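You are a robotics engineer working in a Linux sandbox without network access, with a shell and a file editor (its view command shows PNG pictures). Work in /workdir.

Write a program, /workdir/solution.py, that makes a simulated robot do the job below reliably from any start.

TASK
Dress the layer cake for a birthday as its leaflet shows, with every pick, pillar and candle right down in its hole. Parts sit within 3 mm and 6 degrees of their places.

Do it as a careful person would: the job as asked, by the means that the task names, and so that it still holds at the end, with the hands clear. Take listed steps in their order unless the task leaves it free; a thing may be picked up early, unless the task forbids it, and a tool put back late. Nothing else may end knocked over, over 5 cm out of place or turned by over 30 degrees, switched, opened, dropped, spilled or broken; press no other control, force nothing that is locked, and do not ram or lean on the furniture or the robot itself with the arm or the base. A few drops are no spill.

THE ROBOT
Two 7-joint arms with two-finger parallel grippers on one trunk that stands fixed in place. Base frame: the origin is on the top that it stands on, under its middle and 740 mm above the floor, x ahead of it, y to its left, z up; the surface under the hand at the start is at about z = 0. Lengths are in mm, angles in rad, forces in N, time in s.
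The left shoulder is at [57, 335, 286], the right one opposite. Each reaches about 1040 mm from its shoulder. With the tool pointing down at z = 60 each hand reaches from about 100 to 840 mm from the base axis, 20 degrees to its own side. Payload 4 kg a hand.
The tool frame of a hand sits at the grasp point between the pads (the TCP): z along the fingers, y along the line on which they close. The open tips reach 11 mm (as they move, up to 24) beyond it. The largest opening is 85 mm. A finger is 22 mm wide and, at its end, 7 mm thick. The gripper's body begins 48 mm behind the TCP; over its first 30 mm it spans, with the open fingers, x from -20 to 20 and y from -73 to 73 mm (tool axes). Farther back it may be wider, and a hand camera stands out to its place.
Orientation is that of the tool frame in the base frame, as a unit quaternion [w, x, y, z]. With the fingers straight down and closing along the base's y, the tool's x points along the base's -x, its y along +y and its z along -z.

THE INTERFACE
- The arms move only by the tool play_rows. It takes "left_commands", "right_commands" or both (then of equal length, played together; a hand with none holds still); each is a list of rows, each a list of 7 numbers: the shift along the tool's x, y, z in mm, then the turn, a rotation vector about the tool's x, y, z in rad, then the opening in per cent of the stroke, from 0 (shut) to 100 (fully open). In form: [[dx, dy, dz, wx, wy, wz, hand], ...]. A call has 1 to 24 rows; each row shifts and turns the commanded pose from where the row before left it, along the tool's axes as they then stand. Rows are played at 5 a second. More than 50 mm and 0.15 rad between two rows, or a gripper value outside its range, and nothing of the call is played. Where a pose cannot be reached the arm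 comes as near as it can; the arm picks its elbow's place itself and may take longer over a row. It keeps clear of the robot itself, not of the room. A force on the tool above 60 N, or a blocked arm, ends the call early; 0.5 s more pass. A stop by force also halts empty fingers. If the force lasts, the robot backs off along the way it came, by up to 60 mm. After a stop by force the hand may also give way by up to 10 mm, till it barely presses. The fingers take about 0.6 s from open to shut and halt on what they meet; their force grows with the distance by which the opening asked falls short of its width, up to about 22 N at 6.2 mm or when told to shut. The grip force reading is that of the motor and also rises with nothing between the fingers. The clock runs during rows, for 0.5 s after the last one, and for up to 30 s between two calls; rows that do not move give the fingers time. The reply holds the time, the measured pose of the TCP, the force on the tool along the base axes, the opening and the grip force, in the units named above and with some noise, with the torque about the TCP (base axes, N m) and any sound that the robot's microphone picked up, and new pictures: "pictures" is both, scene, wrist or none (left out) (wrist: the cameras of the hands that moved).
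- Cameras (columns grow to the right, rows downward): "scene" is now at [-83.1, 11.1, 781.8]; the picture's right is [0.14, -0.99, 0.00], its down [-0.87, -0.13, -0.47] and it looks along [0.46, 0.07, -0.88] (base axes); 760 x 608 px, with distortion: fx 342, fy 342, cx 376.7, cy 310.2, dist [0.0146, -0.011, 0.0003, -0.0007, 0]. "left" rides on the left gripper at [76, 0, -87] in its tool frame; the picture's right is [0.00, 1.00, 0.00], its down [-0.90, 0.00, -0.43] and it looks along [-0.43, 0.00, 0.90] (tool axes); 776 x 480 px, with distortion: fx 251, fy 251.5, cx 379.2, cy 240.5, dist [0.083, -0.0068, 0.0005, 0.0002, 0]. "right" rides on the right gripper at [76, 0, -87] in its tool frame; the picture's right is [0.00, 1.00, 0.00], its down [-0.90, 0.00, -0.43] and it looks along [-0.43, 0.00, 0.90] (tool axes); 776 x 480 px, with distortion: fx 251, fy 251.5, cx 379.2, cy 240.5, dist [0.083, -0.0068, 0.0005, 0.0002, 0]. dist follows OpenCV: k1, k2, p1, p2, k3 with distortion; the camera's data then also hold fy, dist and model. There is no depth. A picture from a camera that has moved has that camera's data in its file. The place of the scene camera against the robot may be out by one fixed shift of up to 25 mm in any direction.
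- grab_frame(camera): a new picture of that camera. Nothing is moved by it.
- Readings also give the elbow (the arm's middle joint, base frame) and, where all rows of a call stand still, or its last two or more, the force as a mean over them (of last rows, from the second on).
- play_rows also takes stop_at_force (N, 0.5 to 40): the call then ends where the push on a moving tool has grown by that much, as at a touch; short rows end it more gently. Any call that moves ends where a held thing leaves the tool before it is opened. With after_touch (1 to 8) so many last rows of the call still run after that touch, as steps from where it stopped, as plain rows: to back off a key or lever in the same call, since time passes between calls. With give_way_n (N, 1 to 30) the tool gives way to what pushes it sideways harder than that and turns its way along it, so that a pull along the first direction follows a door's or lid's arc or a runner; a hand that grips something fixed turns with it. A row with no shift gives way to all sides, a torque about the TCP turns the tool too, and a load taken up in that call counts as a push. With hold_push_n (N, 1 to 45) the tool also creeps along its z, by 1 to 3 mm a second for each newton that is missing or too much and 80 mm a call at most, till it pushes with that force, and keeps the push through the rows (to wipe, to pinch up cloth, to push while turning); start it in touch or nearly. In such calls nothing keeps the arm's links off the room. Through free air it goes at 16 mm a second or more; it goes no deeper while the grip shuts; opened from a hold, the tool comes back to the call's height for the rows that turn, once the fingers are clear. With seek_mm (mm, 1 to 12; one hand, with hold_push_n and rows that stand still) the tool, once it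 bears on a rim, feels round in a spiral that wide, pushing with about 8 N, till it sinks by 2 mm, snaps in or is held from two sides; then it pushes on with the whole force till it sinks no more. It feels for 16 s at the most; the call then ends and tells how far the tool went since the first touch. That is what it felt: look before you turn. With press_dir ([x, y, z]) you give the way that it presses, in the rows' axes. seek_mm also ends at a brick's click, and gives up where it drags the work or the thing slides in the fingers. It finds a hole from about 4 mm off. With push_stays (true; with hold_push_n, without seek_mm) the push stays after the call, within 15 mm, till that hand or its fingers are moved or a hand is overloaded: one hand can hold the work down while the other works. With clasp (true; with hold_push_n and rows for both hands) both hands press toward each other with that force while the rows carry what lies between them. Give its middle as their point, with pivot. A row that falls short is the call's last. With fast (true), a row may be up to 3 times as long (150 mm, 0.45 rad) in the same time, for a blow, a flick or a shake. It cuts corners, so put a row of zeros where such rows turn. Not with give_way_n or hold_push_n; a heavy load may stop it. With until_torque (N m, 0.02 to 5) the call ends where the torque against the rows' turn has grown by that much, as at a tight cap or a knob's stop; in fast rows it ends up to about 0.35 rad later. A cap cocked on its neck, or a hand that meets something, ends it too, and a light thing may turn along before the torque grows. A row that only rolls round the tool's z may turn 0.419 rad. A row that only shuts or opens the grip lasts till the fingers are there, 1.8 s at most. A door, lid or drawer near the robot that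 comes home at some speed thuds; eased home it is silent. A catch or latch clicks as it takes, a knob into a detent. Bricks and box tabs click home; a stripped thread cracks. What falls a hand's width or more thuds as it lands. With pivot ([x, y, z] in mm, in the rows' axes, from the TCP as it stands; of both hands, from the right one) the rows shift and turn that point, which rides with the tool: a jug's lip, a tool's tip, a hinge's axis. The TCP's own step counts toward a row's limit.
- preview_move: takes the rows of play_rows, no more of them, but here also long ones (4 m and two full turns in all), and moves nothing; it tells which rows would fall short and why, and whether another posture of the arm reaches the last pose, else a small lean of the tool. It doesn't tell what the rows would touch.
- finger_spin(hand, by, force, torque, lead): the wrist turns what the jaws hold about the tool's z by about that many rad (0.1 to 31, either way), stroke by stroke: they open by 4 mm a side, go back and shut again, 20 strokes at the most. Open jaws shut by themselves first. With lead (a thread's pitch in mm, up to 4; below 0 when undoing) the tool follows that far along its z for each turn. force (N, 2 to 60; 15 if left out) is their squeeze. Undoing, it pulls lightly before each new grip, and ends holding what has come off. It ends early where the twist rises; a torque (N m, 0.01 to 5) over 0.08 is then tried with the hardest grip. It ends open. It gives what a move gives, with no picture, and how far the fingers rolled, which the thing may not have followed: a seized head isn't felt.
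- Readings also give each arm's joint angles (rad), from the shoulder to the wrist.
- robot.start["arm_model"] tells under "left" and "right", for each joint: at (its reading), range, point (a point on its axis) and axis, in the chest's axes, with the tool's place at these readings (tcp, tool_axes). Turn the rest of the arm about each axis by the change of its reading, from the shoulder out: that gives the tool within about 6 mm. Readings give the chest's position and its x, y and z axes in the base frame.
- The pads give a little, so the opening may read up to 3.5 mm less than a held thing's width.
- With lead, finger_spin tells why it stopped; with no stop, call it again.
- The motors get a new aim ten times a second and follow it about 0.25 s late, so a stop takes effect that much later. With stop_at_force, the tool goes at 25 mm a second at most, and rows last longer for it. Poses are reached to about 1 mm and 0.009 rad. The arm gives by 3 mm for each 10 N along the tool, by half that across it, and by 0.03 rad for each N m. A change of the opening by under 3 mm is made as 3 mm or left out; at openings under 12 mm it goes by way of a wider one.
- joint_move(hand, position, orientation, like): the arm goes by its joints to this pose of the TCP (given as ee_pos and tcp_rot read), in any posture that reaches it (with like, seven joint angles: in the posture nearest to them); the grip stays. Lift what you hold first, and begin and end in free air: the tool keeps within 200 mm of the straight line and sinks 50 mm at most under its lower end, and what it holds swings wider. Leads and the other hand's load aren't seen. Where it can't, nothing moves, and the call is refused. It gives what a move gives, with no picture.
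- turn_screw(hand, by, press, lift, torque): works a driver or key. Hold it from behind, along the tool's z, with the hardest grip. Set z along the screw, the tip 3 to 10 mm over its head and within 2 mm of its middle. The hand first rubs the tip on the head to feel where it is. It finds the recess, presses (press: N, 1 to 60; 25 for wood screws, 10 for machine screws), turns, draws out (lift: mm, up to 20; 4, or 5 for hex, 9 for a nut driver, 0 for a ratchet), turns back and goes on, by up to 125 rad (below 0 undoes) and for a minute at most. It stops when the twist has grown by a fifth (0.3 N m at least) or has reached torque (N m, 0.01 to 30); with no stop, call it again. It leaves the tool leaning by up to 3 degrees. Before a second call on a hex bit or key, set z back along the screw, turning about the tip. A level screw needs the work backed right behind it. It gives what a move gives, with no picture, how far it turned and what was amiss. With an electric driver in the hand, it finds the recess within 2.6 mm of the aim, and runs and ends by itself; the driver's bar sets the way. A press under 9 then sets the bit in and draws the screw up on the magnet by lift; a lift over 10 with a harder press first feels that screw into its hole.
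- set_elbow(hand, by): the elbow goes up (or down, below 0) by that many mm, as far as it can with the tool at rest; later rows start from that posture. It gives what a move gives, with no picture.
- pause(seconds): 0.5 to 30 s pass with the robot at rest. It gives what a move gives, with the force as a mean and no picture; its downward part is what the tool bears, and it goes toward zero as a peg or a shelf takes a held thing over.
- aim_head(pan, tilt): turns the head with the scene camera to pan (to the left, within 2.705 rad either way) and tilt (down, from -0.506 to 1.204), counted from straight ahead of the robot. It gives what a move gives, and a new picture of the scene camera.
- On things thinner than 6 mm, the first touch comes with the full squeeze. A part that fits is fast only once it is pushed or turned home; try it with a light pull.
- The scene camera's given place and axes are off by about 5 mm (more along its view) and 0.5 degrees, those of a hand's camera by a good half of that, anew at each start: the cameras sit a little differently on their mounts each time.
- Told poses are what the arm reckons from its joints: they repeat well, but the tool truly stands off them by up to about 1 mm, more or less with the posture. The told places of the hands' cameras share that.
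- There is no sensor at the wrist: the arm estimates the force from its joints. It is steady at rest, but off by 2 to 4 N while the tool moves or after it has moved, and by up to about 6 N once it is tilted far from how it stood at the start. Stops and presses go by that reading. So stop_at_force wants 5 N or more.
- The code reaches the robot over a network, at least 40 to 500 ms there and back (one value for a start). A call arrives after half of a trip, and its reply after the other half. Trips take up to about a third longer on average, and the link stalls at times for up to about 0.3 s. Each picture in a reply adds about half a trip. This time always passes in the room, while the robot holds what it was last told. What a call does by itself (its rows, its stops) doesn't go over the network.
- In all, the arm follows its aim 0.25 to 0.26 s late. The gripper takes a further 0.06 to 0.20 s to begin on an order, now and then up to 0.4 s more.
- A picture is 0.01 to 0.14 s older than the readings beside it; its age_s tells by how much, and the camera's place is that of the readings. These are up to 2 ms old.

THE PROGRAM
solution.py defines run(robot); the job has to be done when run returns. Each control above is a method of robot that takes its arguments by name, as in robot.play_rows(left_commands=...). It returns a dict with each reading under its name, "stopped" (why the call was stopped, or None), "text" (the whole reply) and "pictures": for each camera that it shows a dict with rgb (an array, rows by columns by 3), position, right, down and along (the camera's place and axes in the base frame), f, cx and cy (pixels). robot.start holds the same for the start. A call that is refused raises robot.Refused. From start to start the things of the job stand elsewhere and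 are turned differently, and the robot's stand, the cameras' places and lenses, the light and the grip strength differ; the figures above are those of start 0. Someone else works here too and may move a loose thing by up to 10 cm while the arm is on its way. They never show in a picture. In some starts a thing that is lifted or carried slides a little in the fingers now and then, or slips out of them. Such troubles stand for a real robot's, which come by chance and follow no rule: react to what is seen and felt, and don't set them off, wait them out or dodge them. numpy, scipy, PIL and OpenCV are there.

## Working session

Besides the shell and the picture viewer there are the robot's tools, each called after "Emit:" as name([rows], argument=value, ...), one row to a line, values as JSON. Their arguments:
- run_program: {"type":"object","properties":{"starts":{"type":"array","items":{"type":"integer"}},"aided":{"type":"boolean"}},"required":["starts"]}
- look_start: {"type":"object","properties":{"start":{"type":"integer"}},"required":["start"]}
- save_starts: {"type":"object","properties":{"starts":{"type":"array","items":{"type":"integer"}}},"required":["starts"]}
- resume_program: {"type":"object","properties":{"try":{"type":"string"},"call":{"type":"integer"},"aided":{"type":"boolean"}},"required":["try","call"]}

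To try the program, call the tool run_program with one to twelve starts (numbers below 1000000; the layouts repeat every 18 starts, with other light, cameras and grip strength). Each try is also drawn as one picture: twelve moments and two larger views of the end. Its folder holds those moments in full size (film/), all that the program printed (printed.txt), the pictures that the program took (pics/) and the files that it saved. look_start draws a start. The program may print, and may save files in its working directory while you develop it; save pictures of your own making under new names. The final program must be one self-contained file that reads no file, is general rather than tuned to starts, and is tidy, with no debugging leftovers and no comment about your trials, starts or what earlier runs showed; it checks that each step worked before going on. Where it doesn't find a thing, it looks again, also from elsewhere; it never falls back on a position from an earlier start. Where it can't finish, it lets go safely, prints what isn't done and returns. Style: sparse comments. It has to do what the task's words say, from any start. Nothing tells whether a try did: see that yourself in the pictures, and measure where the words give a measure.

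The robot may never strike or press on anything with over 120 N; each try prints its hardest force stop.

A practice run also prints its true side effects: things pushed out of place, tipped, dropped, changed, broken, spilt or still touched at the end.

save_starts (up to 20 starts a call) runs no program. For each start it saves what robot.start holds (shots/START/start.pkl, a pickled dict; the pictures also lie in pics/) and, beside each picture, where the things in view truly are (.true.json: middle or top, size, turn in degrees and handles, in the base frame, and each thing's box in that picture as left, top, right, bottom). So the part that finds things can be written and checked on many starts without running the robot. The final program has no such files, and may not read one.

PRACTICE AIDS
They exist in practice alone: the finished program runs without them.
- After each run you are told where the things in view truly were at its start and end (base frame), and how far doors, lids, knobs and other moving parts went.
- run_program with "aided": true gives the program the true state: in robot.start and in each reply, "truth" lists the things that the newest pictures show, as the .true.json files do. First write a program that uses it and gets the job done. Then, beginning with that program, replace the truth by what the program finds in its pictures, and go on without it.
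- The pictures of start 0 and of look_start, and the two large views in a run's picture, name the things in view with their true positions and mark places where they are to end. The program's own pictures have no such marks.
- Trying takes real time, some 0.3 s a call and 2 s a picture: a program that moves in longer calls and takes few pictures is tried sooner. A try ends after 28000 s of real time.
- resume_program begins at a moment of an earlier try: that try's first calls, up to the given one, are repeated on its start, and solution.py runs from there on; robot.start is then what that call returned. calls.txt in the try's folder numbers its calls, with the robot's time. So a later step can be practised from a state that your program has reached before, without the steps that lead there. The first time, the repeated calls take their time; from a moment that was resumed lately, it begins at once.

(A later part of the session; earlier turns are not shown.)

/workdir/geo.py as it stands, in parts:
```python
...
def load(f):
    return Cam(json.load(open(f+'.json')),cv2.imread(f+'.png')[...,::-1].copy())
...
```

```bash
cd /workdir && timeout 40 python - <<'EOF'
import cv2,numpy as np,glob,json,os
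cakes={1006:(336,65),1007:(335,10),1008:(335,60),1009:(343,59),1010:(373,11),1011:(321,-16)}
rows=[[],[],[]]
for s,c in cakes.items():
    fs=sorted(glob.glob(f'runs/035_start{s}/pics/*.json'),key=lambda f:int(os.path.basename(f).split('_')[0]))
    fs=[f for f in fs if 'true' not in f]
    last=lambda cam:[f for f in fs if f.endswith(cam+'.json')][-1]
    for r,cam in enumerate(('scene','left','right')):
        f=last(cam); d=json.load(open(f)); im=cv2.imread(f[:-4]+'png')
        if cam=='scene': im=cv2.imread(sorted(glob.glob(f'runs/035_start{s}/film/*.png'))[-1])
        p=np.array([*c,130.])-d['position']; z=p@d['along']
        u=(d['cx']+d['f']*(p@d['right'])/z,d['cy']+d['f']*(p@d['down'])/z); h=int(min(150*d['f']/z,240))
        a=cv2.resize(cv2.getRectSubPix(im,(2*h,2*h),tuple(map(float,u))),(300,300),interpolation=cv2.INTER_CUBIC)
        cv2.putText(a,f'{s} {cam}',(4,14),0,.5,(0,0,255),1); rows[r].append(a)
cv2.imwrite('v/a.png',np.vstack([np.hstack(r) for r in rows]))
EOF
grep -l 'Not done' runs/03[45]_start*/printed.txt; echo checked
```

```text
checked
```

View /workdir/v/a.png

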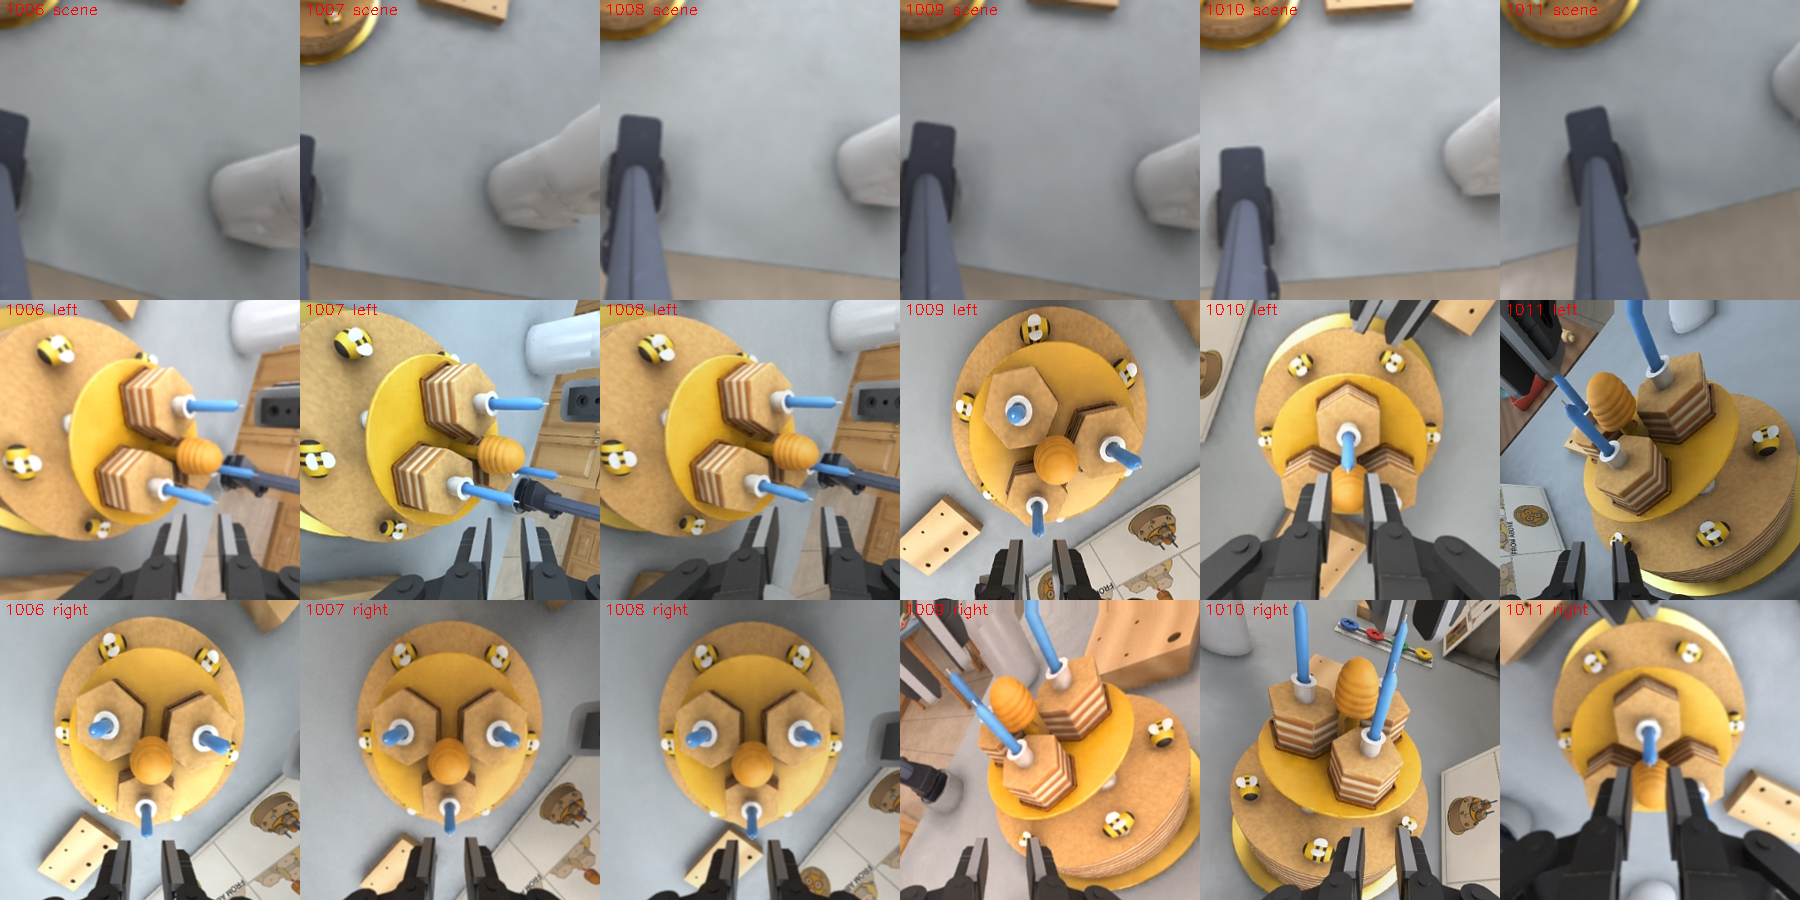

